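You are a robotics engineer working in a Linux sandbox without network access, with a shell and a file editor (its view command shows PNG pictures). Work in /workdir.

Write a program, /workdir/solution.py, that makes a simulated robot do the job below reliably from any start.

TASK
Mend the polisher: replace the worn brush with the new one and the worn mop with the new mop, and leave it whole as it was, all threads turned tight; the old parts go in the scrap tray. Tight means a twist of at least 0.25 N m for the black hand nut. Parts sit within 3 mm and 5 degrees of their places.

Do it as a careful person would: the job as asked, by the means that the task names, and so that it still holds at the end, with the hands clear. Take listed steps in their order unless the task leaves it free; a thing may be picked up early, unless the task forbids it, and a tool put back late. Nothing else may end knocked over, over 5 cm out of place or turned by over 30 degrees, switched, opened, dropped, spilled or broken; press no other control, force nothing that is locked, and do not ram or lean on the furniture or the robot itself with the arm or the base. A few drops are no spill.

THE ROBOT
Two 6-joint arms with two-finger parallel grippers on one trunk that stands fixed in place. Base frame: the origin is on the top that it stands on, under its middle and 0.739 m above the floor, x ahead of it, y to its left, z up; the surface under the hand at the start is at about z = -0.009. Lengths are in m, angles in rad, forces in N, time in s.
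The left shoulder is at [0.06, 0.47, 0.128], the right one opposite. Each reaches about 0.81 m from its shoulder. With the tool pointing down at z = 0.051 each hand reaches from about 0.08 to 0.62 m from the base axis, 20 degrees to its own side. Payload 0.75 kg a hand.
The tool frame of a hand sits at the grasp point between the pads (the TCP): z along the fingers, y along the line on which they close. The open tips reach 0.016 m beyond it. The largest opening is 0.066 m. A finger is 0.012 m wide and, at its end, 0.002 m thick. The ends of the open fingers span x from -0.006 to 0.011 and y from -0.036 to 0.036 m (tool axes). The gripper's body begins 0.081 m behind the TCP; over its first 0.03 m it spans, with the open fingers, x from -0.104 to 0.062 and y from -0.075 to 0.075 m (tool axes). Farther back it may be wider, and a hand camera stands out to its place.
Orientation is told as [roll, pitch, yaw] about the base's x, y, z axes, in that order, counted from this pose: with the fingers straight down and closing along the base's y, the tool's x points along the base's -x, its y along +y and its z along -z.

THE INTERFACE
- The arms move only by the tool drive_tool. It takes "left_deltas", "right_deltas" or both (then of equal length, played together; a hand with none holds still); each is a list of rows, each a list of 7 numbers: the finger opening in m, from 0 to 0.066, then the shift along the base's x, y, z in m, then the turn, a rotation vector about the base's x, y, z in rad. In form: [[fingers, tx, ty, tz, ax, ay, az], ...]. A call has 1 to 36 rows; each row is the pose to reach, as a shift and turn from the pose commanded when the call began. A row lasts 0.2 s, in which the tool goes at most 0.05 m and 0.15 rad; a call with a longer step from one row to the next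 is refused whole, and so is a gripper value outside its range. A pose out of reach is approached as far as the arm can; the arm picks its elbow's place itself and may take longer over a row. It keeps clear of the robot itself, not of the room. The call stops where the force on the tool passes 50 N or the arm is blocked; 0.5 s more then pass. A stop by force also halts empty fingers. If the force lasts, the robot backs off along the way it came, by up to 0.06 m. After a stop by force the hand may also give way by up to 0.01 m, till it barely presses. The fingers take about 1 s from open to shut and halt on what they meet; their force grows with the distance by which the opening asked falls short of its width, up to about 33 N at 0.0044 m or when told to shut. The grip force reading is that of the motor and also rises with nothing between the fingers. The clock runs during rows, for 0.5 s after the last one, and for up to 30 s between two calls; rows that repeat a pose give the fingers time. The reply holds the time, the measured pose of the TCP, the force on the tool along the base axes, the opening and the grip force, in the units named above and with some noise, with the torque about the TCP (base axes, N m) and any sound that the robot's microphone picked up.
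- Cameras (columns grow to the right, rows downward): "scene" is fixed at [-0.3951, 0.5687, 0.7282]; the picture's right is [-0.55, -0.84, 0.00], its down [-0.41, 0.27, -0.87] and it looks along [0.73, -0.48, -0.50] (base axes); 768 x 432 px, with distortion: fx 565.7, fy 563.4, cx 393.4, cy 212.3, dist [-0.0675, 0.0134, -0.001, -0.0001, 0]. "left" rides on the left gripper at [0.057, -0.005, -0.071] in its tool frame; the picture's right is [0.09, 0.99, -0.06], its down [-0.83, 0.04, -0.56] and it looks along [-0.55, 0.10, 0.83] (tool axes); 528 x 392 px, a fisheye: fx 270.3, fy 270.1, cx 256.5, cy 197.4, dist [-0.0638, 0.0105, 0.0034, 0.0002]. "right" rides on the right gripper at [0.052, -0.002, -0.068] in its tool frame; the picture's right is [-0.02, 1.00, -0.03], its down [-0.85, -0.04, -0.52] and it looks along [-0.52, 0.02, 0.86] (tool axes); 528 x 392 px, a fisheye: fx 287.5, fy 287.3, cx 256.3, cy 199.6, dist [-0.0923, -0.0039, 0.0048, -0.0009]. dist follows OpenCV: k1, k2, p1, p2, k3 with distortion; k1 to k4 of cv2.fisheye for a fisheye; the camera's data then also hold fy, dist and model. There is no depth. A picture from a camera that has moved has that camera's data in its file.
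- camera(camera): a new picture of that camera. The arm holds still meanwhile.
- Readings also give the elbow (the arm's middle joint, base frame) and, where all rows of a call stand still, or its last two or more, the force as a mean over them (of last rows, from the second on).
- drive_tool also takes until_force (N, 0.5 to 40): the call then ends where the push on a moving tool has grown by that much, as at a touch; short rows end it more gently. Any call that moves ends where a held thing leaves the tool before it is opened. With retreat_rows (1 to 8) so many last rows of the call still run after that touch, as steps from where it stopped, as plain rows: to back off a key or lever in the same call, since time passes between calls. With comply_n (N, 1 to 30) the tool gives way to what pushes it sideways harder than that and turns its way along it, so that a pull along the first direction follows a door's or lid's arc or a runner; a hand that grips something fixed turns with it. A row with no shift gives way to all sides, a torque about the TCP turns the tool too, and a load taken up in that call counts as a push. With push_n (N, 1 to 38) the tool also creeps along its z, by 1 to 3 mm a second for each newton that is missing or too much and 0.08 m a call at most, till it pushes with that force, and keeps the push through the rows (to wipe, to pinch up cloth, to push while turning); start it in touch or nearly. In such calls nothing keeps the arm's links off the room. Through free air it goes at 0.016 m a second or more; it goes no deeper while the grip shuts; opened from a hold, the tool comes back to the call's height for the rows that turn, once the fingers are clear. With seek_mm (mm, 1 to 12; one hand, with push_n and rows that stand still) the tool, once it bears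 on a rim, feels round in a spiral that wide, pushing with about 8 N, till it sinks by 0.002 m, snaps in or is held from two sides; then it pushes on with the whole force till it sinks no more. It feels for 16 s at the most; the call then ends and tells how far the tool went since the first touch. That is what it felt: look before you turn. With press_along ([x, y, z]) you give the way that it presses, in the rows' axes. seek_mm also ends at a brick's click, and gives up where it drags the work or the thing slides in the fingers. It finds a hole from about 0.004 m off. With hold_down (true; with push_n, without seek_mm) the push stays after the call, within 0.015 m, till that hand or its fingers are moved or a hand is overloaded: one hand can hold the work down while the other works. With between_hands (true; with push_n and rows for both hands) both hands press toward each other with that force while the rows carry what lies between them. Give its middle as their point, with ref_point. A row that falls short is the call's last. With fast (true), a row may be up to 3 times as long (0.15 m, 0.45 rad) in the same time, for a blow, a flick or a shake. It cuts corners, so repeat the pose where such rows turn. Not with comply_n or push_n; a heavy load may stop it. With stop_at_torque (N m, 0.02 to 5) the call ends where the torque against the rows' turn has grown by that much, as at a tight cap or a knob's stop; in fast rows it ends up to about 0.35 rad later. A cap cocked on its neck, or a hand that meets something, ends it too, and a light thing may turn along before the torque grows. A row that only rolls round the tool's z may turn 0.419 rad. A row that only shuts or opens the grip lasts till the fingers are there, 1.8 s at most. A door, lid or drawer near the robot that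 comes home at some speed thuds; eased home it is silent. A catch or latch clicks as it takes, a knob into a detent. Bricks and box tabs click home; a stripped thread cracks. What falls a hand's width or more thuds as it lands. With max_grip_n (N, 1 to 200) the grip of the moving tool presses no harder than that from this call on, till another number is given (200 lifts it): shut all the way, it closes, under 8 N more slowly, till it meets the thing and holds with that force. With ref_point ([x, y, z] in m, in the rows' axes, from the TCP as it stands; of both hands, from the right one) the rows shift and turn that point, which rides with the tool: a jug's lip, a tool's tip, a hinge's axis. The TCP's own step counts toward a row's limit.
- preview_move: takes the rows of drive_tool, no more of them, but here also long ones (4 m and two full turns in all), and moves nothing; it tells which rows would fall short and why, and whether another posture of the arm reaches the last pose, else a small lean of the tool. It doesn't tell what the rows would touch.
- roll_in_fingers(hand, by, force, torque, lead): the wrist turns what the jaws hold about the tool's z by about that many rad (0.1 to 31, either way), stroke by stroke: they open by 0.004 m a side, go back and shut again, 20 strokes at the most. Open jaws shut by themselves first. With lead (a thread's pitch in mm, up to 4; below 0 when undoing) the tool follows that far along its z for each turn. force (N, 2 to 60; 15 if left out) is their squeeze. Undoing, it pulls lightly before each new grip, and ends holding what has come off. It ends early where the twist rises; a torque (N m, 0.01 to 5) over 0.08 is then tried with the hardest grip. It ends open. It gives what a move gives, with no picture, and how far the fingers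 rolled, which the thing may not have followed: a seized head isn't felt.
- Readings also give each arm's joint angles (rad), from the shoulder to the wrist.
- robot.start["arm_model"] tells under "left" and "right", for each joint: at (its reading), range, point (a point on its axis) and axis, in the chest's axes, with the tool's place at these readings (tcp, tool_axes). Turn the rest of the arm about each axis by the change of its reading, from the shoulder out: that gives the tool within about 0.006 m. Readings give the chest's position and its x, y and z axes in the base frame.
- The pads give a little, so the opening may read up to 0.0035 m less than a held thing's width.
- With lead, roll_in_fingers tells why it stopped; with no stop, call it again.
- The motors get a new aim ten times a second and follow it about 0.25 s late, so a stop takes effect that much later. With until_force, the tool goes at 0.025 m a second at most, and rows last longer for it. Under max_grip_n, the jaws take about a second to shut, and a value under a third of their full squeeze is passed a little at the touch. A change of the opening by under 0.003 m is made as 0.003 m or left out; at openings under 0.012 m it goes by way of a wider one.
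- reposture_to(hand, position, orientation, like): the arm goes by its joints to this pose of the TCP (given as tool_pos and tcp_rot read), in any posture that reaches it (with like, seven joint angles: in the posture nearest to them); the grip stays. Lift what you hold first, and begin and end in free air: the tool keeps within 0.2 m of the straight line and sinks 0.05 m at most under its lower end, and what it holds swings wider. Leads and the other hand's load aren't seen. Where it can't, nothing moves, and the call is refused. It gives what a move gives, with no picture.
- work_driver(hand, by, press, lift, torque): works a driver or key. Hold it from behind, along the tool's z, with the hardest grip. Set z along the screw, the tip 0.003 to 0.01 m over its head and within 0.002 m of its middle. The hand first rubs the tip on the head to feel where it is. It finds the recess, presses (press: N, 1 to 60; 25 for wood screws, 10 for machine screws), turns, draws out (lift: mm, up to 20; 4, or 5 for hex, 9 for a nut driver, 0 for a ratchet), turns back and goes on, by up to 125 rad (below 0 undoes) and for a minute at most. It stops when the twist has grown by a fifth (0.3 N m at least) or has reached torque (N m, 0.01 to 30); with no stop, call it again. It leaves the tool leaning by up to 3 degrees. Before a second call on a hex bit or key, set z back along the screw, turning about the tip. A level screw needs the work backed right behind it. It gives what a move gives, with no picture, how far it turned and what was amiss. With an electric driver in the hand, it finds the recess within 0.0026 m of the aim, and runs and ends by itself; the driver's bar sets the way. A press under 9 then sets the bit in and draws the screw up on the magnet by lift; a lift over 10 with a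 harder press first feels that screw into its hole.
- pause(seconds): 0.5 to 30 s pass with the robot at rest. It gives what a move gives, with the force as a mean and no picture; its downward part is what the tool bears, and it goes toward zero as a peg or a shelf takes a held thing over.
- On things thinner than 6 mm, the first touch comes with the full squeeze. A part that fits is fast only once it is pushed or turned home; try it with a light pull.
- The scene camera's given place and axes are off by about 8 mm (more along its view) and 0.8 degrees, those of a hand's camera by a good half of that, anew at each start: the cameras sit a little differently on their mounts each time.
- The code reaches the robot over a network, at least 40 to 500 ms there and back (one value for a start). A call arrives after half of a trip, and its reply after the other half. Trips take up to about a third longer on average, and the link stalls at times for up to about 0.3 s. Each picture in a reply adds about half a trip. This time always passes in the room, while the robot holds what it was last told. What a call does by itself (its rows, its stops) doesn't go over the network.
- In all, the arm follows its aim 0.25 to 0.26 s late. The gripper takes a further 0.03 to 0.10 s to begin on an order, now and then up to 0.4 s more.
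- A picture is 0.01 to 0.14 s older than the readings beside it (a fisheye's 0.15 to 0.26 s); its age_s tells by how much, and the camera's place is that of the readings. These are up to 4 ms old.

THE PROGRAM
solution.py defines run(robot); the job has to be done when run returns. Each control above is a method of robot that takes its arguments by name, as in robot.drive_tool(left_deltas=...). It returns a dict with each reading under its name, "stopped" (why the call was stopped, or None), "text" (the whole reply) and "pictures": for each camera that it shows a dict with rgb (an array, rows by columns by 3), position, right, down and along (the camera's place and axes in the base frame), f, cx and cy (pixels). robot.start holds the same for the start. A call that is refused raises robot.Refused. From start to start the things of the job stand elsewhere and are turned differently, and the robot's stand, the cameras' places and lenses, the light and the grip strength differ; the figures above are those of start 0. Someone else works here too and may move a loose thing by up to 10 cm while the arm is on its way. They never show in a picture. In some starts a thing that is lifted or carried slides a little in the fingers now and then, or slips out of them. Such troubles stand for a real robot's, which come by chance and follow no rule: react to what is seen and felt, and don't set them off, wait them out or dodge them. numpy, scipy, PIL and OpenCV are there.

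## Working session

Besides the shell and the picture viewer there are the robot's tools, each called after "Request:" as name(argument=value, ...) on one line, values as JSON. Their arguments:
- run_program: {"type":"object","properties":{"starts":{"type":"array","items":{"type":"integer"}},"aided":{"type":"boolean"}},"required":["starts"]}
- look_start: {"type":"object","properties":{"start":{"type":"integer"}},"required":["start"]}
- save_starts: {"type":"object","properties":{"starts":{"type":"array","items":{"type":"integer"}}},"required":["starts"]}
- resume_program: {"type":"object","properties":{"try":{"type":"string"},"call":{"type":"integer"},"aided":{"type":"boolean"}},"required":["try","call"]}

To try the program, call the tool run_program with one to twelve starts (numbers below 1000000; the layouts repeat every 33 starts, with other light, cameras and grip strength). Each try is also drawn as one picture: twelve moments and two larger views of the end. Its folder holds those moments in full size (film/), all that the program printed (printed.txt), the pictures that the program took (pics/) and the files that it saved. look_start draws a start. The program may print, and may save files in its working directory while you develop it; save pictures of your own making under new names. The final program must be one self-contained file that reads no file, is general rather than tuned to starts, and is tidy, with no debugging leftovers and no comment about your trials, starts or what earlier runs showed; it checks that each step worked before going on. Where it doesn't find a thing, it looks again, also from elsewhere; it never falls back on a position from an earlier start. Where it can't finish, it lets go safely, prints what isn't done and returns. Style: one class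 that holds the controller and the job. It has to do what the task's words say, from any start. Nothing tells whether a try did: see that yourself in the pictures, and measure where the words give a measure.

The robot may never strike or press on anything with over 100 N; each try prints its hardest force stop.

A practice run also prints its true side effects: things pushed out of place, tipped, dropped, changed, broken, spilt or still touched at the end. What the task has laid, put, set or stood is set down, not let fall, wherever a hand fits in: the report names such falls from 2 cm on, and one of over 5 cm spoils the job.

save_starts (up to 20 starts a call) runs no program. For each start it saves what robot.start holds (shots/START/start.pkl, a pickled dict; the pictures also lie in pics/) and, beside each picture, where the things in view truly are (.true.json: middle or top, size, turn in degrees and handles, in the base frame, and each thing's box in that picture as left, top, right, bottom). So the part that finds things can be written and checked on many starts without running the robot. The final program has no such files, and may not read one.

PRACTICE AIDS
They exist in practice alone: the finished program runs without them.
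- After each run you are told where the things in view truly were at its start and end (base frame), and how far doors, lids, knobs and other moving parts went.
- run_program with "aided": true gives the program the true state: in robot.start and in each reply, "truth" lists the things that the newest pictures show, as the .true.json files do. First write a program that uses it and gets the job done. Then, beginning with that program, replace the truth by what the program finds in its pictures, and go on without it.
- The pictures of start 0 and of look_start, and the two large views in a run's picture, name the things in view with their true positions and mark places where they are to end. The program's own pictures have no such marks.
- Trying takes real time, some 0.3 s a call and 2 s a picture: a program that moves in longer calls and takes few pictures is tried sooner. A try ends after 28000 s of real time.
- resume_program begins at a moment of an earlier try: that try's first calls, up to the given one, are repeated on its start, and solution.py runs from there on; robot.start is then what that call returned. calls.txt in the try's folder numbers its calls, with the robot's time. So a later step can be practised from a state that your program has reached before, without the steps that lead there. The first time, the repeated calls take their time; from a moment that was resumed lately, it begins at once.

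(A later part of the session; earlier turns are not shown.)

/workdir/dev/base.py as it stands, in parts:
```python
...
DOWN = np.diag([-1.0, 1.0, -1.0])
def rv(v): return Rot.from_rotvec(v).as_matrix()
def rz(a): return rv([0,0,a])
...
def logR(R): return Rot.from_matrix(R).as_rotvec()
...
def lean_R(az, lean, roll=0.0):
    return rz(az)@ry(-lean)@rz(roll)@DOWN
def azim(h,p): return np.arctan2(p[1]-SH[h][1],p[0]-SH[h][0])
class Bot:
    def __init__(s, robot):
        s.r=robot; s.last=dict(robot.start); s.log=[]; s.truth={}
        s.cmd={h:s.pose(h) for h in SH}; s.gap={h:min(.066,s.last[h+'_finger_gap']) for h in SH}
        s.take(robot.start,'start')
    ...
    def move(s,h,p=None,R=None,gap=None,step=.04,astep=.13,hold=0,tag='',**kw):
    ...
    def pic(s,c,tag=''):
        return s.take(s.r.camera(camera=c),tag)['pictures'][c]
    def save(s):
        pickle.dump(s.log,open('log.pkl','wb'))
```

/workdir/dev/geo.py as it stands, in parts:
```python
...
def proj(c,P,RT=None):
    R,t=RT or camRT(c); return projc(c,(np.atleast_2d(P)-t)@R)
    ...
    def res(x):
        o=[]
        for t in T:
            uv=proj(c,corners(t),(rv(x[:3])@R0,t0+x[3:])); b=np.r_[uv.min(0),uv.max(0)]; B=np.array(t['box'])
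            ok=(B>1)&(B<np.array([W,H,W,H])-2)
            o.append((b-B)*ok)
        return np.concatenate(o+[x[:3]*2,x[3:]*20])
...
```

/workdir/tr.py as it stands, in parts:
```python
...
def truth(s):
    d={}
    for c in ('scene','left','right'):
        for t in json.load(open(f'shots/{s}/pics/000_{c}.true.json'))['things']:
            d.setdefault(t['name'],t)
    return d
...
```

View /workdir/m1.png

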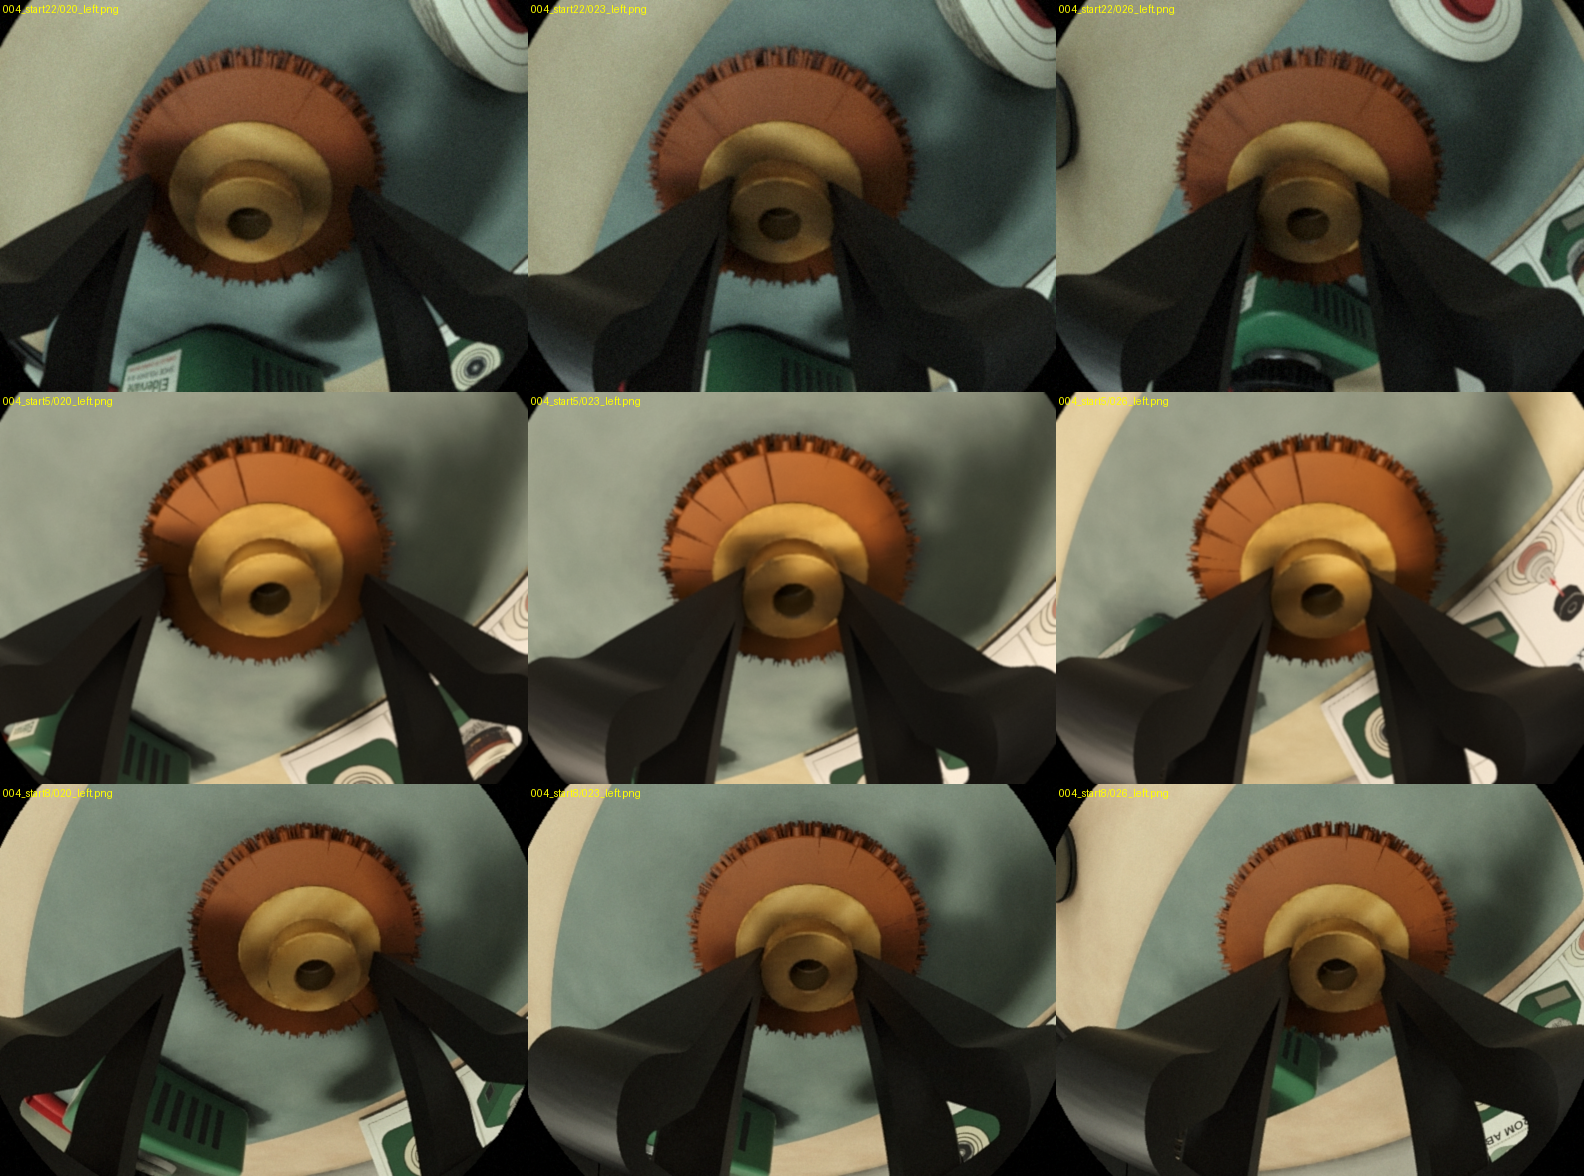

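```bash
cd /workdir; cat >> dev/geo.py <<'E'
J=[0,1,3,4,5,6]
def fk(m,q,full=False):
    R=np.eye(3); t=np.zeros(3); ax=[]; pt=[]
    for j in J:
        a=np.array(m['axis'][j]); a=a/np.linalg.norm(a); p=np.array(m['point'][j])
        ax.append(R@a); pt.append(R@p+t+[0,0,.128])
        Q=rv(a*(q[j]-m['at'][j])); t=t+R@(p-Q@p); R=R@Q
    U,_,V=np.linalg.svd(np.array(m['tool_axes']).T)
    p,Rt=R@m['tcp']+t+[0,0,.128],R@U@V
    return (p,Rt,np.array(ax),np.array(pt)) if full else (p,Rt)
def rpose(r,h): return np.array(r[h+'_tool_pos']),Rot.from_euler('xyz',r[h+'_tcp_rot']).as_matrix()@DOWN
E
cat > /tmp/c.py <<'E'
import sys; sys.path.insert(0,'dev')
from geo import *
for s,lo,hi in ((22,0,63),(5,0,999),(8,30,999)):
    L=pickle.load(open(f'runs/004_start{s}/log.pkl','rb')); h='left'; m=L[0][1]['arm_model'][h]
    D=[r for tag,r,cmd in L if tag=='cal'][lo:hi]
    Y=[];A={};e=[];qp=None
    for r in D:
        t=[t for t in r['truth'] if t['name']=='new brush'][0]
        p,Rt=rpose(r,h); q=np.array(r[h+'_joint angles']); pf,Rf,ax,pt=fk(m,q,True)
        e.append(np.r_[(pf-p)*1e3,np.degrees(logR(Rf@Rt.T))])
        c=p+Rt@[0,0,.022]
        Jc=np.cross(ax,c-pt).T
        masses=[(0.8,(pt[1]+pt[2])/2,1),(0.5,(pt[2]+pt[4])/2,2),(0.3,pt[4],3),(.8,p-Rt[:,2]*.11-Rt[:,0]*.01,5),(.1,c,5)]
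        tau=np.array([sum(M*9.81*np.cross(ax[j],P-pt[j])[2] for M,P,k in masses if k>=j) for j in range(6)])
        Y.append(t['centre']-p)
        dq=np.sign(q[J]-qp) if qp is not None else np.zeros(6); qp=q[J]
        for k,v in dict(tool=Rt,off=Jc[:,:5],comp=(Jc*tau)[:,1:5],gsign=(Jc*np.tanh(tau/.05))[:,3:5],dsign=(Jc*dq)[:,:5],base=np.eye(3),gain=(Jc*q[J])[:,:5],sin=np.c_[(Jc*np.sin(q[J]))[:,:5],(Jc*np.cos(q[J]))[:,:5]],link=np.c_[pt[2]-pt[1],pt[4]-pt[2]]).items(): A.setdefault(k,[]).append(v)
    Y=np.concatenate(Y); A={k:np.concatenate(v) for k,v in A.items()}
    print('start',s,'fk-read',np.mean(e,0).round(2),np.std(e,0).round(2))
    for ks in (['tool'],['tool','base'],['tool','off'],['tool','off','base'],['tool','off','base','comp'],['tool','off','base','comp','gsign'],['tool','off','base','comp','gsign','dsign'],['tool','off','base','comp','gsign','gain'],['tool','off','base','comp','gsign','link'],['tool','off','base','comp','gsign','sin']):
        M=np.concatenate([A[k] for k in ks],1); x=np.linalg.lstsq(M,Y,rcond=None)[0]; res=(Y-M@x).reshape(-1,3)
        print(ks[-1],'rms',(res.std(0)*1e3).round(2),' '.join('%.1f'%v for v in x*1e3) if len(x)<25 else '')
E
python3 /tmp/c.py
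```

```text
start 22 fk-read [ 0.04 -0.02  0.03 -0.01 -0.01  0.01] [0.22 0.27 0.25 0.05 0.06 0.06]
tool rms [2.43 2.27 2.73] 0.6 -2.2 29.5
base rms [2.39 2.26 2.69] 1.3 -1.9 30.0 1.1 -0.4 0.8
off rms [0.85 1.02 1.67] -0.2 0.4 29.6 -16.9 10.5 -12.6 42.4 18.7
base rms [0.49 0.55 1.55] -0.9 0.3 28.1 -14.2 8.6 -4.8 42.5 21.2 2.5 1.4 0.6
comp rms [0.47 0.51 1.53] -1.0 0.2 28.6 -14.1 11.8 -15.1 42.3 25.4 2.6 1.5 1.3 0.4 -1.9 -7.7 3.9
gsign rms [0.47 0.48 1.54] -1.0 0.1 28.7 -14.3 11.4 -15.4 41.9 26.3 2.6 1.5 1.4 0.3 -2.1 -13.4 1.6 1.5 1.6
dsign rms [0.46 0.49 1.53] -1.0 0.1 28.4 -14.2 12.9 -16.9 41.9 27.1 2.6 1.5 1.2 0.5 -2.3 -10.8 3.1 1.3 1.6 -0.1 0.6 0.0 -0.4 0.1
gain rms [0.47 0.48 1.5 ] -0.3 0.0 29.9 -13.2 -9.8 0.0 42.2 51.5 3.8 2.0 -0.2 -2.0 -1.2 36.6 8.1 1.1 2.4 3.5 -11.9 -6.5 -48.4 -16.2
link rms [0.47 0.5  1.51] -1.0 0.1 27.8 -15.0 29.6 -13.5 42.6 31.4 2.7 1.4 -0.2 2.0 0.7 -12.7 5.3 1.9 1.6 2.5 -6.9
sin rms [0.48 0.45 1.49] 
start 5 fk-read [ 0.02 -0.02  0.06 -0.01 -0.01 -0.  ] [0.22 0.21 0.28 0.05 0.06 0.06]
tool rms [3.01 1.9  2.91] 3.8 2.0 20.6
base rms [2.98 1.92 2.87] 3.1 1.7 21.4 -1.2 0.3 0.5
off rms [1.15 0.9  0.67] 4.2 -0.4 20.9 20.5 -3.6 2.2 -47.2 -4.7
base rms [0.36 0.41 0.51] 4.1 -0.3 21.7 15.9 -0.9 -4.8 -50.2 -5.3 -2.1 -2.6 -0.9
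comp rms [0.37 0.4  0.48] 4.2 -0.3 20.7 16.0 5.5 -1.6 -50.0 -0.7 -2.1 -2.6 -1.9 0.7 1.6 3.7 3.3
gsign rms [0.37 0.4  0.48] 4.2 -0.3 20.7 16.0 5.5 -1.6 -50.0 -0.6 -2.1 -2.6 -1.9 0.7 1.6 3.2 3.3 0.2 0.0
dsign rms [0.37 0.4  0.47] 4.2 -0.3 20.7 16.0 5.5 -1.3 -50.0 -0.6 -2.1 -2.6 -1.9 0.7 1.7 3.3 3.3 0.2 0.0 0.2 0.1 -0.0 -0.1 0.0
gain rms [0.37 0.4  0.47] 4.2 -0.3 21.4 15.6 21.6 -12.8 -50.1 1.6 -2.6 -2.7 -1.3 3.4 -0.7 8.0 3.2 0.1 0.4 -1.5 15.5 -0.2 -7.2 -1.4
link rms [0.37 0.4  0.48] 4.2 -0.3 20.7 16.0 5.6 -1.6 -50.0 -0.6 -2.1 -2.6 -1.9 0.7 1.6 3.2 3.3 0.2 0.0 0.0 -0.0
sin rms [0.36 0.38 0.47] 
start 8 fk-read [-0.03  0.01  0.02 -0.   -0.01  0.  ] [0.22 0.23 0.29 0.05 0.07 0.06]
tool rms [3.37 6.19 4.23] 2.7 -1.0 24.2
base rms [3.32 6.15 4.25] 1.9 -0.7 22.4 -0.4 -0.7 -2.1
off rms [2.03 3.6  3.37] 5.5 0.1 24.5 -27.7 -15.7 17.5 54.1 -41.0
base rms [1.29 0.98 3.13] 5.1 -0.2 27.9 -16.0 -3.5 -4.6 55.1 -49.9 -10.3 2.7 -1.2
comp rms [1.28 0.96 3.1 ] 4.9 -0.2 30.4 -15.2 1.3 -3.5 55.0 -52.6 -10.8 2.9 2.1 0.8 0.2 -14.3 -18.7
gsign rms [1.28 0.96 3.1 ] 4.9 -0.2 30.4 -15.2 1.3 -3.4 55.0 -52.6 -10.8 2.9 2.1 0.8 0.2 -13.8 -18.0 -0.1 -0.3
dsign rms [1.29 0.95 3.06] 5.0 -0.2 30.3 -14.8 2.1 -4.7 54.9 -52.9 -10.8 3.0 1.8 1.1 -0.1 -11.6 -17.0 -0.3 -0.4 0.2 1.7 0.6 0.0 0.5
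gain rms [1.24 0.97 3.08] 5.1 -0.1 30.0 -13.1 -59.5 35.6 55.0 -43.2 -8.4 3.3 0.3 -8.6 7.4 7.6 -15.3 -0.6 -1.7 7.6 -51.5 -1.8 -16.1 -6.2
link rms [1.27 0.97 3.1 ] 4.9 -0.2 30.4 -14.9 1.8 -4.5 55.1 -53.0 -10.8 3.0 2.5 0.8 0.1 -14.1 -19.4 -0.0 -0.2 -1.6 -0.7
sin rms [1.28 0.96 3.06] 
```

```bash
cd /workdir; cat > /tmp/d.py <<'E'
import sys; sys.path.insert(0,'dev')
from geo import *
for s,lo,hi in ((22,0,64),(5,0,999),(8,0,999)):
    L=pickle.load(open(f'runs/004_start{s}/log.pkl','rb')); h='left'; m=L[0][1]['arm_model'][h]
    D=[r for tag,r,cmd in L if tag=='cal'][lo:hi]
    Y=[];A=[];Rs=[]
    n=len(D)
    for i,r in enumerate(D):
        t=[t for t in r['truth'] if t['name']=='new brush'][0]
        p,Rt=rpose(r,h); q=np.array(r[h+'_joint angles']); pf,Rf,ax,pt=fk(m,q,True)
        c=p+Rt@[0,0,.022]; Jc=np.cross(ax,c-pt).T
        Y.append(t['centre']-p); A.append(np.concatenate([Jc[:,:5],np.eye(3)]+[Rt*(k<=i) for k in range(n)],1))
    Y=np.concatenate(Y)*1e3;A=np.concatenate(A); w=np.ones(n)
    for it in range(40):
        W=np.r_[np.zeros(11)+1e-4,np.repeat(w[1:],3)]
        x=np.linalg.solve(A.T@A+np.diag(W),A.T@Y); d=x[8:].reshape(-1,3); w=1.5/(np.sum(d*d,1)+1e-3)**.8
    print(s,x[:11].round(1),(Y-A@x).reshape(-1,3).std(0))
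    for i in range(1,n):
        if np.linalg.norm(d[i])>.3: print('   ',i,D[i]['t'],d[i].round(1),D[i][h+'_finger_gap'])
L=pickle.load(open(f'runs/004_start22/log.pkl','rb'))
print([r['text'] for t,r,c in L if r['stopped']][0][:900])
E
python3 /tmp/d.py
```

```text
22 [-13.2   6.6  -6.2  42.6  21.6   2.2   1.6  -0.1  -1.1   0.7  24.4] [0.3543 0.3124 0.5843]
    6 39.2 [-0.5 -0.3  3.9] 0.0289
    33 94.8 [ 1.1 -0.2  1.1] 0.0289
5 [ 15.7  -0.8  -4.7 -50.3  -5.2  -2.   -2.7  -0.9   4.   -0.5  21.6] [0.3215 0.387  0.4721]
8 [-16.8   2.4  -9.1  56.4 -45.7 -10.9   2.7  -1.3   5.3   0.1  21.9] [0.3779 0.342  0.3599]
    69 157.5 [ 0.8 -0.3  5. ] 0.0268
    102 212.2 [-1.2 -0.   3.2] 0.0266
t: 155.5
left_tool_pos: [0.3015, 0.3988, 0.13]
left_tcp_rot: [-0.318, -0.133, -0.453]
left_wrist_force: [1.5, 0.9, 0.6]
left_mean force: [9.33, -0.78, -0.74]
left_ft_torque: [0.01, 0.14, -0.11]
left_finger_gap: 0.0
left_grip_force: 23.7
left_joint angles: [0.017, -0.298, 0.0, 2.258, 0.365, 1.223, -0.592]
left_elbow: [0.0289, 0.4709, 0.4321]
right_tool_pos: [0.2568, -0.1313, 0.365]
right_tcp_rot: [-0.014, 0.005, 0.004]
right_wrist_force: [-1.5, -5.2, -5.8]
right_mean force: [-2.63, -5.35, -5.83]
right_ft_torque: [0.17, -0.04, 0.04]
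right_finger_gap: 0.0661
right_grip_force: 0.1
right_joint angles: [1.045, 0.304, 0.0, 0.672, -0.002, 2.182, 1.04]
right_elbow: [0.134, -0.3428, 0.397]
left joints allow a turn about the tool's z of: [2.443, -3.665]
chest position: [-0.0001, -0.0, 0.128]
chest axes: [[1.0, 0.0, 0.0], [0.0, 1.0, 0.0], [0.0, 0.0, 1.0]]
stopped in row 3 (left hand): the held thing
```

```bash
cd /workdir; cat >> dev/geo.py <<'E'
def ik(m,p,R,q):
    q=np.array(q,float)
    for _ in range(20):
        pf,Rf,ax,pt=fk(m,q,True); e=np.r_[p-pf,logR(R@Rf.T)]
        if np.linalg.norm(e)<1e-7: break
        q[J]+=np.linalg.solve(np.r_[np.cross(ax,pf-pt).T,ax.T],e)
    return q
E
cat > /tmp/e.py <<'E'
import sys; sys.path.insert(0,'dev')
from geo import *
from PIL import Image, ImageDraw
im=Image.new('RGB',(1500,750),'white'); dr=ImageDraw.Draw(im)
for si,s in enumerate((22,5,8)):
    L=pickle.load(open(f'runs/004_start{s}/log.pkl','rb')); h='left'; m=L[0][1]['arm_model'][h]
    Q=[];C=[];T=[]
    for tag,r,cmd in L:
        if tag!='cal' : continue
        q=ik(m,*rpose(r,h),r[h+'_joint angles']); Q.append(q[J]); C.append(ik(m,*cmd[h],q)[J])
        pf,Rf,ax,pt=fk(m,q,True); T.append(np.c_[np.cross(ax,pf-pt),ax]@np.r_[r[h+'_wrist_force'],r[h+'_ft_torque']])
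        if r['stopped']: break
    Q=np.array(Q)[:-1];C=np.array(C)[:-1];T=np.array(T)[:-1]; E=(C-Q)[1:]*1e3; dQ=np.diff(Q,axis=0)*1e3
    for j in range(6):
        x0,y0=j*250+125,si*250+125
        dr.rectangle([x0-124,y0-124,x0+124,y0+124],outline='black'); dr.line([x0-124,y0,x0+124,y0],fill='grey'); dr.line([x0,y0-124,x0,y0+124],fill='grey')
        for a,b in zip(dQ[:,j],E[:,j]):
            x=x0+np.clip(a*2,-120,120); y=y0-np.clip(b*6,-120,120); dr.ellipse([x-1,y-1,x+1,y+1],fill='red')
        k=np.polyfit(E[:,j],T[1:,j],1)
        up=(dQ[:,j]>3)&(dQ[:,j]<60); dn=(dQ[:,j]<-3)&(dQ[:,j]>-60)
        print(s,j,'up %.1f+-%.1f dn %.1f+-%.1f'%(E[up,j].mean(),E[up,j].std(),E[dn,j].mean(),E[dn,j].std()),'stiff %.1f off %.2f res %.3f'%(k[0]*1e3,k[1],np.std(np.polyval(k,E[:,j])-T[1:,j])))
im.save('m1.png')
E
python3 /tmp/e.py
```

```text
22 0 up 5.4+-8.6 dn -2.8+-7.8 stiff 6.2 off 0.01 res 0.433
22 1 up 7.6+-4.2 dn -5.6+-8.8 stiff -21.2 off 0.51 res 0.814
22 2 up 0.4+-4.7 dn -16.4+-2.5 stiff -260.8 off -1.62 res 1.403
22 3 up 4.7+-11.9 dn -6.8+-13.1 stiff 1.7 off 0.00 res 0.301
22 4 up 1.1+-4.7 dn -4.9+-4.5 stiff -1.0 off 0.16 res 1.429
22 5 up 6.2+-14.3 dn -0.9+-11.2 stiff 0.4 off -0.00 res 0.040
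5 0 up 1.6+-7.5 dn -3.6+-6.3 stiff 1.9 off -0.00 res 0.405
5 1 up 6.4+-4.3 dn -4.8+-6.6 stiff -9.7 off 0.43 res 0.749
5 2 up -0.7+-5.1 dn -15.5+-4.0 stiff -235.4 off -1.37 res 1.302
5 3 up 6.0+-10.4 dn -2.0+-11.6 stiff 1.6 off -0.01 res 0.267
5 4 up 1.7+-5.3 dn -5.1+-4.5 stiff 8.8 off 0.21 res 1.223
5 5 up 2.4+-11.8 dn -2.9+-9.6 stiff 0.2 off -0.00 res 0.043
8 0 up 13.6+-8.8 dn 11.8+-9.6 stiff -0.0 off 0.02 res 0.415
8 1 up 7.4+-7.8 dn -4.9+-9.7 stiff -15.5 off 0.48 res 0.733
8 2 up 5.4+-9.3 dn -6.7+-7.8 stiff -141.9 off 0.64 res 1.802
8 3 up -14.4+-12.7 dn -18.4+-12.4 stiff 0.7 off -0.01 res 0.260
8 4 up -9.2+-11.2 dn -12.1+-11.2 stiff 8.9 off 0.29 res 1.228
8 5 up 19.1+-13.8 dn 17.1+-15.5 stiff 0.1 off -0.01 res 0.038
```

View /workdir/m1.png

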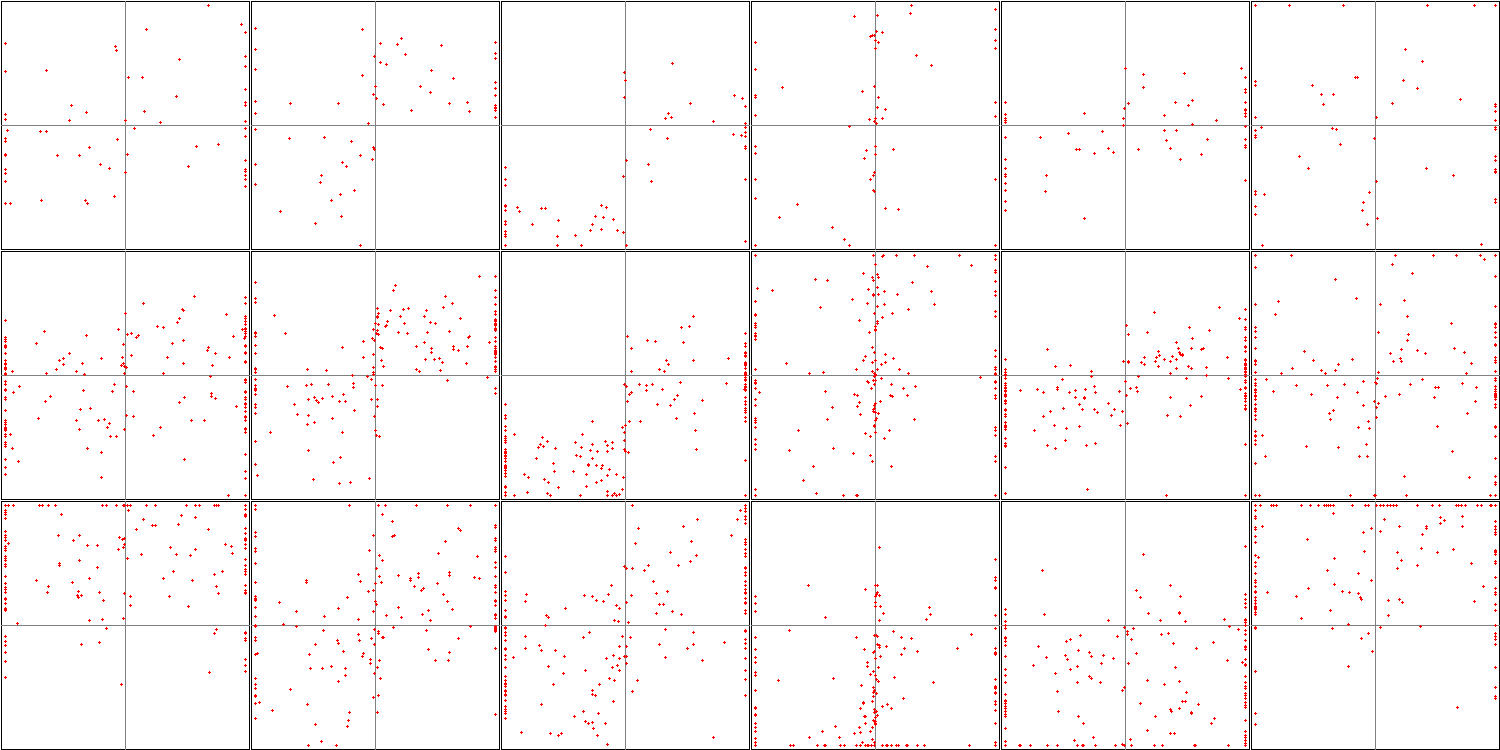

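```bash
cd /workdir; cat > /tmp/e.py <<'E'
import sys; sys.path.insert(0,'dev')
from geo import *
from PIL import Image, ImageDraw
im=Image.new('RGB',(1500,750),'white'); dr=ImageDraw.Draw(im)
for si,s in enumerate((22,5,8)):
    L=pickle.load(open(f'runs/004_start{s}/log.pkl','rb')); h='left'; m=L[0][1]['arm_model'][h]
    print(L[0][1]['left_tool_pos'],L[0][1]['left_tcp_rot'], set(l for t,r,c in L for l in r['text'].split('\n') if ':' not in l[:50]))
    Q=[];C=[];T=[];A=[];G=[]
    for tag,r,cmd in L:
        if tag!='cal' : continue
        if r['stopped']: break
        q=ik(m,*rpose(r,h),r[h+'_joint angles']); Q.append(q[J]); C.append(ik(m,*cmd[h],q)[J])
        pf,Rf,ax,pt=fk(m,q,True); Jt=np.c_[np.cross(ax,pf-pt),ax]; T.append(Jt@np.r_[r[h+'_wrist_force'],r[h+'_ft_torque']])
        B=np.eye(6); B[3:,3:]=Rf
        A.append(np.linalg.inv(Jt.T)@B); G.append(Jt[:,2])
    Q,C,T,A,G=map(np.array,(Q,C,T,A,G)); E=(C-Q)[1:]*1e3; dQ=np.diff(Q,axis=0)*1e3
    M=np.concatenate([np.c_[A[i+1],np.diag(np.sign(dQ[i])),np.diag(G[i+1])[:,1:5]] for i in range(len(E))]); ok=np.abs(dQ).ravel()>3
    x=np.linalg.lstsq(M[ok],E.ravel()[ok],rcond=None)[0]; print(x.round(1))
    E=E-A[1:]@x[:6]-G[1:]*np.r_[0,x[12:],0]
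    for j in range(6):
        x0,y0=j*250+125,si*250+125
        dr.rectangle([x0-124,y0-124,x0+124,y0+124],outline='black'); dr.line([x0-124,y0,x0+124,y0],fill='grey'); dr.line([x0,y0-124,x0,y0+124],fill='grey')
        for a,b in zip(dQ[:,j],E[:,j]):
            x=x0+np.clip(a*2,-120,120); y=y0-np.clip(b*6,-120,120); dr.ellipse([x-1,y-1,x+1,y+1],fill='red')
        k=np.polyfit(E[:,j],T[1:,j],1)
        up=(dQ[:,j]>3)&(dQ[:,j]<60); dn=(dQ[:,j]<-3)&(dQ[:,j]>-60)
        print(s,j,'up %.1f+-%.1f dn %.1f+-%.1f'%(E[up,j].mean(),E[up,j].std(),E[dn,j].mean(),E[dn,j].std()),'stiff %.1f off %.2f res %.3f'%(k[0]*1e3,k[1],np.std(np.polyval(k,E[:,j])-T[1:,j])))
im.save('m1.png')
E
python3 /tmp/e.py
```

```text
[0.3009, 0.4702, 0.3583] [-0.002, 0.014, 0.0] {'taken'}
[ 0.7 -0.1 -3.8 -0.5 14.6  0.4  1.9  5.4  8.1  2.1  3.   2.1 28.5 31.7 45.5 18.9]
22 0 up 2.0+-3.9 dn -3.1+-3.5 stiff -2.8 off 0.00 res 0.436
22 1 up 5.5+-2.8 dn -8.2+-6.5 stiff -11.2 off 0.47 res 0.830
22 2 up 9.1+-4.3 dn -8.3+-3.4 stiff -260.7 off 0.56 res 1.311
22 3 up 2.6+-2.4 dn -0.9+-2.7 stiff -23.8 off 0.03 res 0.291
22 4 up 2.2+-4.0 dn -3.3+-3.1 stiff 35.4 off 0.15 res 1.420
22 5 up 1.9+-4.1 dn -2.5+-3.7 stiff 0.4 off -0.00 res 0.040
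[0.3011, 0.4695, 0.3524] [0.001, 0.014, 0.001] {'taken'}
[ 0.7  0.1 -3.5  1.3 13.4  1.4  2.2  5.2  7.2  2.3  3.   3.2 26.9 29.9 52.2 14.4]
5 0 up 2.6+-2.6 dn -2.4+-2.6 stiff -30.3 off -0.01 res 0.394
5 1 up 5.5+-2.2 dn -7.5+-4.4 stiff -6.8 off 0.41 res 0.753
5 2 up 7.7+-3.4 dn -7.3+-2.8 stiff -278.5 off 0.52 res 0.969
5 3 up 2.9+-2.7 dn -1.8+-2.9 stiff -9.4 off -0.01 res 0.264
5 4 up 3.4+-3.1 dn -3.0+-2.8 stiff 14.3 off 0.19 res 1.220
5 5 up 3.0+-3.9 dn -2.7+-4.2 stiff 0.1 off -0.00 res 0.043
[0.2936, 0.1982, 0.3501] [0.012, 0.01, 0.0] {'taken'}
[  1.9  -0.7  -5.7 -12.9  10.7  -1.    1.9   5.5   6.9   2.    2.9   2.2  34.5  21.7  49.5   8.6]
8 0 up 3.0+-5.4 dn -0.8+-4.5 stiff -13.5 off 0.03 res 0.407
8 1 up 4.9+-4.7 dn -7.8+-6.1 stiff -11.8 off 0.44 res 0.747
8 2 up 6.2+-7.7 dn -7.0+-6.2 stiff -171.0 off 0.59 res 1.656
8 3 up 2.2+-3.9 dn -1.8+-3.6 stiff -2.2 off -0.01 res 0.260
8 4 up 3.4+-4.9 dn -1.7+-4.6 stiff 10.2 off 0.18 res 1.228
8 5 up 3.1+-5.5 dn -1.8+-5.3 stiff 0.2 off -0.00 res 0.039
```

View /workdir/m1.png

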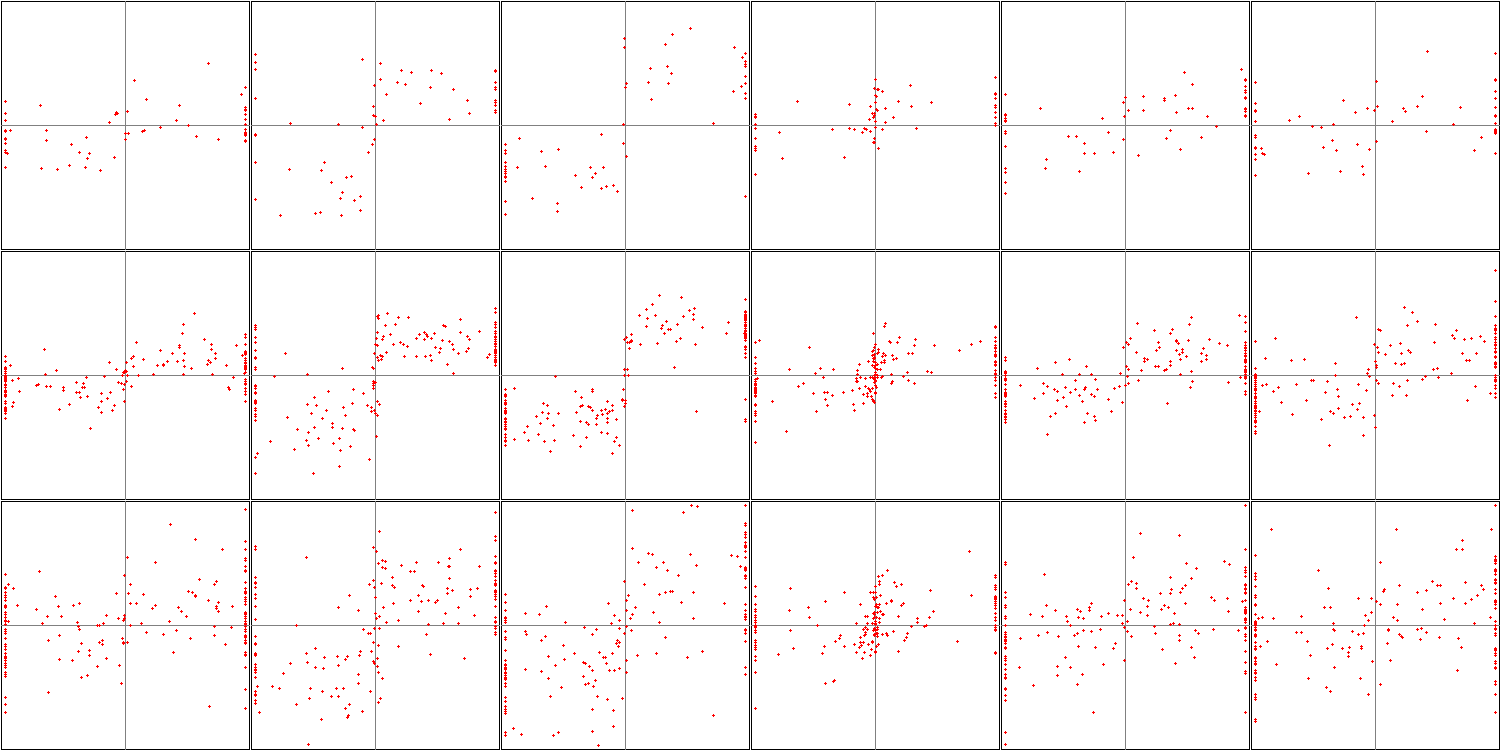

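```bash
cd /workdir; cat > /tmp/f.py <<'E'
import sys; sys.path.insert(0,'dev')
from geo import *
out=[]
for s in (12,16,18,22,28,31):
    d=pickle.load(open(f'shots/{s}/start.pkl','rb')); c=d['pictures']['scene']
    X,Y=np.meshgrid(np.arange(.75,-.2,-.002),np.arange(.75,-.75,-.002),indexing='ij')
    P=np.c_[X.ravel(),Y.ravel(),X.ravel()*0-.003]; uv=proj(c,P).astype(np.float32).reshape(*X.shape,2)
    im=cv2.remap(np.ascontiguousarray(c['rgb']),uv[...,0],uv[...,1],cv2.INTER_LINEAR)
    for x in np.arange(-.1,.75,.1):
        for y in np.arange(-.7,.75,.1):
            cv2.circle(im,(int((.75-y)/.002),int((.75-x)/.002)),3 if abs(x)+abs(y)<.01 else 1,(255,255,0),-1)
    out.append(im)
cv2.imwrite('m1.png',np.vstack([np.hstack(out[i:i+2]) for i in (0,2,4)])[...,::-1])
E
python3 /tmp/f.py
```

```text
(no output)
```

View /workdir/m1.png

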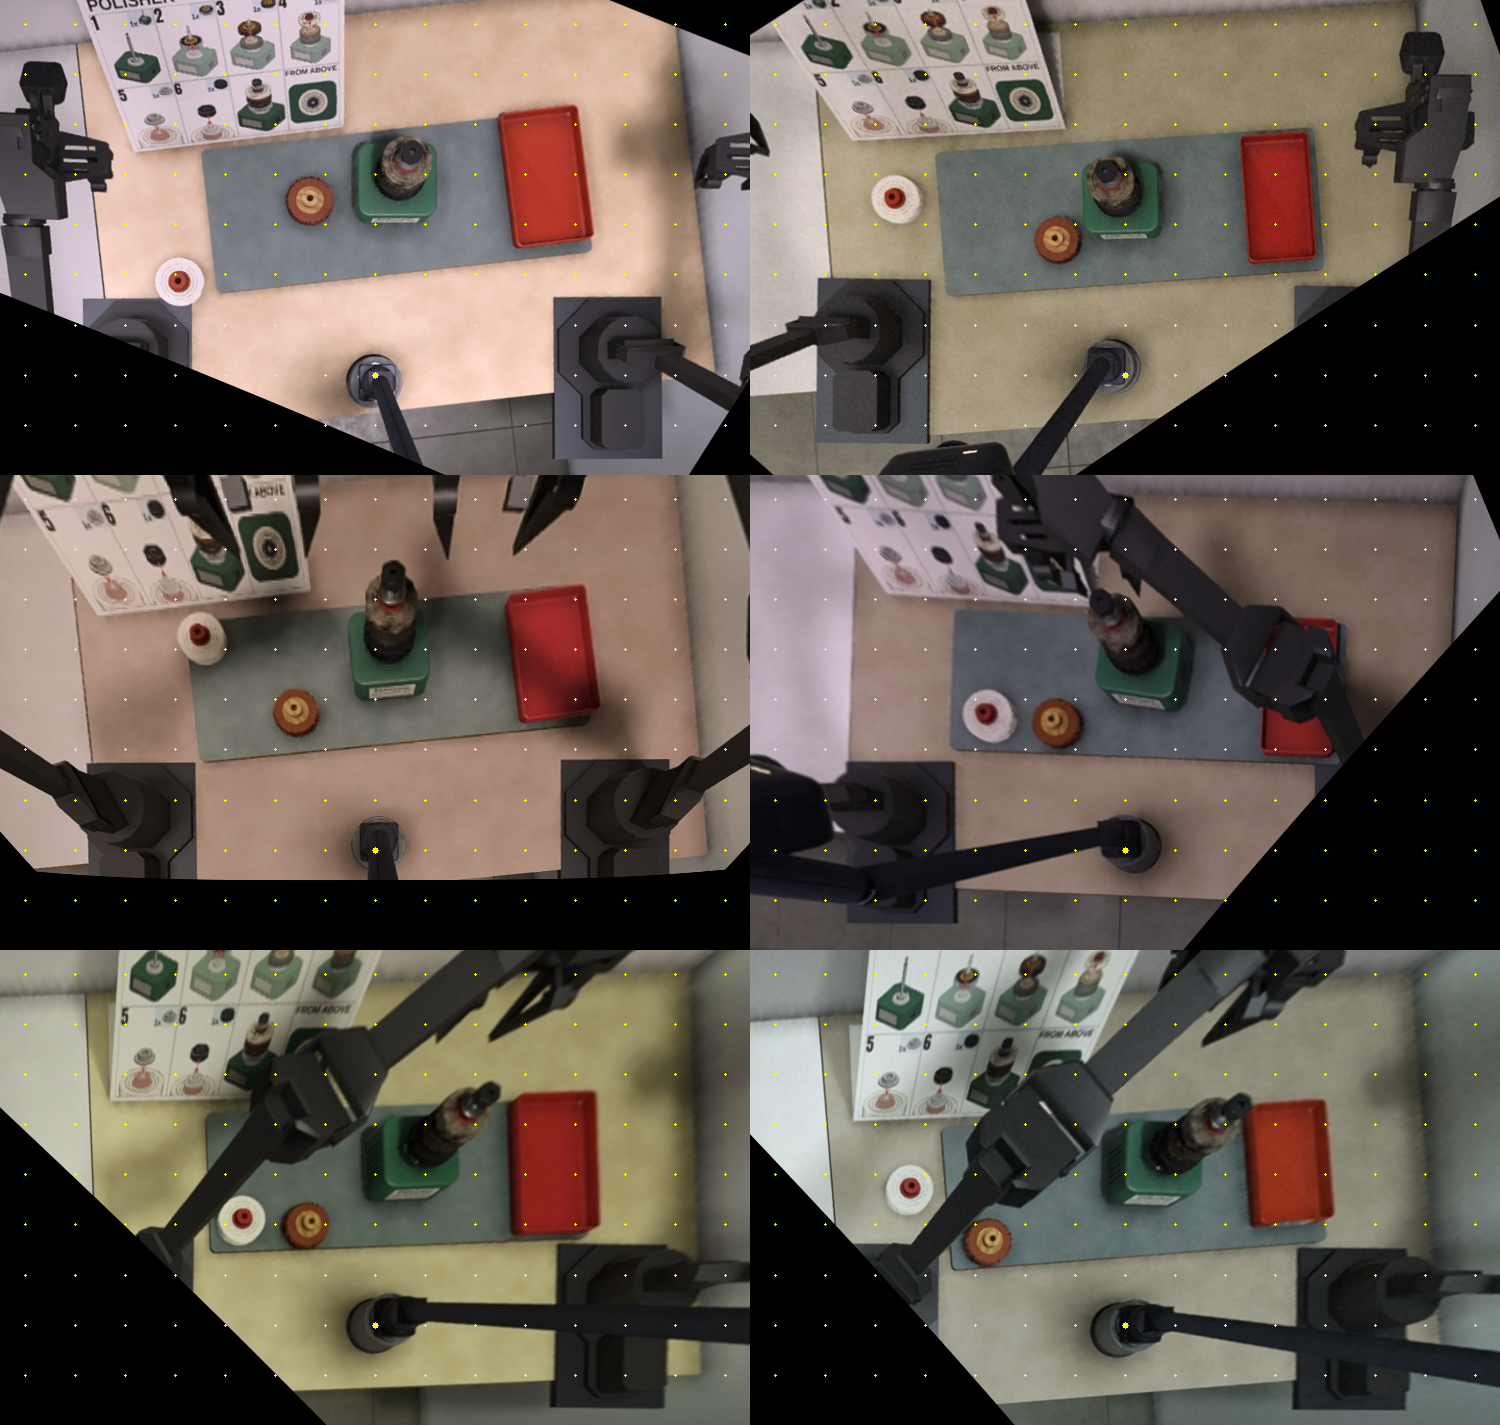

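```bash
cd /workdir; cat > dev/e3.py <<'E'
def run(robot):
    b=Bot(robot); rng=np.random.default_rng(1)
    try:
        N=np.array(b.truth['black hand nut']['centre'])
        b.move('left',[.25,.45,.36],lean_R(0,0))
        h='right'; az=azim(h,N); u=np.array([np.cos(az),np.sin(az),0]); v=np.array([-u[1],u[0],0])
        b.move(h,N-u*.15+[0,0,.13],lean_R(az,0))
        for back,side,up,lean,roll,tilt in [(.15,0,.13,0,0,0),(.12,0,.03,.1,0,0),(.08,-.08,.06,.1,.7,0),(.0,-.10,.08,.25,1.3,0),(.02,-.04,.13,.3,.6,0),(.04,0,.05,.25,0,0),(.07,.07,.06,.15,-.7,0),(.0,.10,.08,.25,-1.3,0),(.03,.04,.13,.3,-.6,0),(.08,0,.08,.5,0,0),(.1,0,-.02,.7,0,0),(.1,-.06,.03,.4,.3,.3),(.1,.06,.03,.4,-.3,-.3),(.2,0,0,.3,0,0)]:
            b.move(h,N-u*back+v*side+[0,0,up],rz(az)@rv([tilt,0,0])@lean_R(0,lean,roll),hold=2); b.pic(h,'cal')
        b.move(h,[.25,-.45,.33],lean_R(0,0))
        h='left'
        for x,y,z,lean,roll in [(.27,.35,.25,0,0),(.25,.2,.25,0,0),(.25,.15,.15,0,1.3),(.22,.25,.14,.1,.7),(.3,.25,.2,0,1.5),(.28,.4,.15,0,-.6),(.3,.35,.25,.2,-1.),(.22,.3,.12,.3,.5)]:
            p=[x,y,z]; b.move(h,p,lean_R(azim(h,p),lean,roll),hold=2); b.pic(h,'cal')
    finally:
        b.save()
E
cat dev/base.py dev/e3.py > solution.py
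```

```text
(no output)
```

Request:
run_program(starts=[22,5,8,6], aided=true)

```text
start 22: the program ran to its end; ended at 62 s after 47 calls; force stops 0; side effects: none; picture: runs/005_start22/film.png
truly, at the start (base frame, m): black disc brush middle [0.337, -0.038, 0.101], turned -99.0 degrees; new brush middle [0.236, 0.143, 0.019], turned -165.0 degrees; new mop middle [0.252, 0.279, 0.017], turned 114.0 degrees; steel flange middle [0.337, -0.038, 0.189], turned -99.0 degrees; black hand nut middle [0.337, -0.038, 0.204], turned -99.0 degrees; worn brush middle [0.337, -0.038, 0.136], turned -99.0 degrees; worn mop middle [0.337, -0.038, 0.168], turned -99.0 degrees; scrap top [0.302, -0.333, 0.006], turned 88.0 degrees; shoe polisher middle [0.337, -0.038, 0.106], turned -99.0 degrees; polisher work board middle [0.315, -0.029, -0.002], turned -92.0 degrees; scrap tray middle [0.302, -0.333, 0.016], turned 88.0 degrees; polisher leaflet middle [0.585, 0.279, 0.126], turned -94.0 degrees
truly, at the end (base frame, m): black disc brush middle [0.337, -0.038, 0.101], turned -99.0 degrees; new brush middle [0.236, 0.143, 0.019], turned -165.0 degrees; new mop middle [0.252, 0.279, 0.017], turned 114.0 degrees; steel flange middle [0.337, -0.038, 0.189], turned -99.0 degrees; black hand nut middle [0.337, -0.038, 0.204], turned -99.0 degrees; worn brush middle [0.337, -0.038, 0.136], turned -99.0 degrees; worn mop middle [0.337, -0.038, 0.168], turned -99.0 degrees; scrap top [0.302, -0.333, 0.006], turned 88.0 degrees; scrap tray middle [0.302, -0.333, 0.016], turned 88.0 degrees; polisher leaflet middle [0.585, 0.279, 0.126], turned -94.0 degrees; polisher work board middle [0.315, -0.029, -0.002], turned -92.0 degrees; shoe polisher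 middle [0.337, -0.038, 0.106], turned -99.0 degrees

start 5: the program ran to its end; ended at 57 s after 47 calls; force stops 0; side effects: none; picture: runs/005_start5/film.png
truly, at the start (base frame, m): black disc brush middle [0.379, -0.05, 0.098], turned -101.0 degrees; new brush middle [0.356, 0.173, 0.021], turned 70.0 degrees; new mop middle [0.188, 0.229, 0.014], turned 71.0 degrees; steel flange middle [0.379, -0.05, 0.18], turned -101.0 degrees; black hand nut middle [0.379, -0.05, 0.195], turned -101.0 degrees; worn brush middle [0.379, -0.05, 0.13], turned -101.0 degrees; worn mop middle [0.379, -0.05, 0.16], turned -101.0 degrees; scrap top [0.374, -0.36, 0.009], turned 95.0 degrees; shoe polisher middle [0.379, -0.05, 0.102], turned -101.0 degrees; polisher work board middle [0.368, -0.039, 0.001], turned -85.0 degrees; scrap tray middle [0.374, -0.36, 0.018], turned 95.0 degrees
truly, at the end (base frame, m): black disc brush middle [0.379, -0.05, 0.098], turned -101.0 degrees; new brush middle [0.356, 0.173, 0.021], turned 70.0 degrees; new mop middle [0.188, 0.229, 0.014], turned 71.0 degrees; steel flange middle [0.379, -0.05, 0.18], turned -101.0 degrees; black hand nut middle [0.379, -0.05, 0.195], turned -101.0 degrees; worn brush middle [0.379, -0.05, 0.13], turned -101.0 degrees; worn mop middle [0.379, -0.05, 0.16], turned -101.0 degrees; scrap top [0.374, -0.36, 0.009], turned 95.0 degrees; scrap tray middle [0.374, -0.36, 0.018], turned 95.0 degrees; polisher leaflet middle [0.599, 0.256, 0.129], turned -85.0 degrees; polisher work board middle [0.368, -0.039, 0.001], turned -85.0 degrees; shoe polisher middle [0.379, -0.05, 0.102], turned -101.0 degrees

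start 8: the program ran to its end; ended at 60 s after 47 calls; force stops 0; side effects: none; picture: runs/005_start8/film.png
truly, at the start (base frame, m): black disc brush middle [0.336, -0.002, 0.094], turned -88.0 degrees; new brush middle [0.298, 0.193, 0.018], turned -83.0 degrees; new mop middle [0.233, 0.454, 0.007], turned 10.0 degrees; steel flange middle [0.336, -0.002, 0.176], turned -88.0 degrees; black hand nut middle [0.336, -0.003, 0.19], turned -88.0 degrees; worn brush middle [0.336, -0.002, 0.126], turned -88.0 degrees; worn mop middle [0.336, -0.002, 0.156], turned -88.0 degrees; scrap top [0.329, -0.297, 0.006], turned 92.0 degrees; scrap tray middle [0.329, -0.297, 0.015], turned 92.0 degrees; shoe polisher middle [0.336, -0.003, 0.098], turned -88.0 degrees; polisher work board middle [0.326, -0.003, -0.003], turned -88.0 degrees; polisher leaflet middle [0.581, 0.325, 0.125], turned -87.0 degrees
truly, at the end (base frame, m): black disc brush middle [0.336, -0.002, 0.094], turned -88.0 degrees; new brush middle [0.298, 0.193, 0.018], turned -83.0 degrees; new mop middle [0.233, 0.454, 0.007], turned 10.0 degrees; steel flange middle [0.336, -0.002, 0.176], turned -88.0 degrees; black hand nut middle [0.336, -0.003, 0.19], turned -88.0 degrees; worn brush middle [0.336, -0.002, 0.126], turned -88.0 degrees; worn mop middle [0.336, -0.002, 0.156], turned -88.0 degrees; scrap top [0.329, -0.297, 0.006], turned 92.0 degrees; shoe polisher middle [0.336, -0.003, 0.098], turned -88.0 degrees; polisher work board middle [0.326, -0.003, -0.003], turned -88.0 degrees; scrap tray middle [0.329, -0.297, 0.015], turned 92.0 degrees; polisher leaflet middle [0.581, 0.325, 0.125], turned -87.0 degrees

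start 6: the program ran to its end; ended at 57 s after 47 calls; force stops 0; side effects: none; picture: runs/005_start6/film.png
truly, at the start (base frame, m): black disc brush middle [0.317, -0.058, 0.096], turned -91.0 degrees; new brush middle [0.27, 0.15, 0.016], turned 8.0 degrees; new mop middle [0.285, 0.412, 0.006], turned -17.0 degrees; steel flange middle [0.317, -0.058, 0.18], turned -91.0 degrees; black hand nut middle [0.317, -0.058, 0.195], turned 66.0 degrees; worn brush middle [0.317, -0.058, 0.129], turned -91.0 degrees; worn mop middle [0.317, -0.058, 0.16], turned -91.0 degrees; scrap top [0.316, -0.313, 0.004], turned 89.0 degrees; shoe polisher middle [0.317, -0.058, 0.1], turned -91.0 degrees; polisher work board middle [0.304, -0.038, -0.004], turned -90.0 degrees; scrap tray middle [0.316, -0.313, 0.015], turned 89.0 degrees; polisher leaflet middle [0.566, 0.221, 0.124], turned -91.0 degrees
truly, at the end (base frame, m): black disc brush middle [0.317, -0.058, 0.096], turned -91.0 degrees; new brush middle [0.27, 0.15, 0.016], turned 8.0 degrees; new mop middle [0.285, 0.412, 0.006], turned -17.0 degrees; steel flange middle [0.317, -0.058, 0.18], turned -91.0 degrees; black hand nut middle [0.317, -0.058, 0.195], turned 66.0 degrees; worn brush middle [0.317, -0.058, 0.129], turned -91.0 degrees; worn mop middle [0.317, -0.058, 0.16], turned -91.0 degrees; scrap top [0.316, -0.313, 0.004], turned 89.0 degrees; polisher leaflet middle [0.566, 0.221, 0.124], turned -91.0 degrees; scrap tray middle [0.316, -0.313, 0.015], turned 89.0 degrees; polisher work board middle [0.304, -0.038, -0.004], turned -90.0 degrees; shoe polisher middle [0.317, -0.058, 0.1], turned -91.0 degrees
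```

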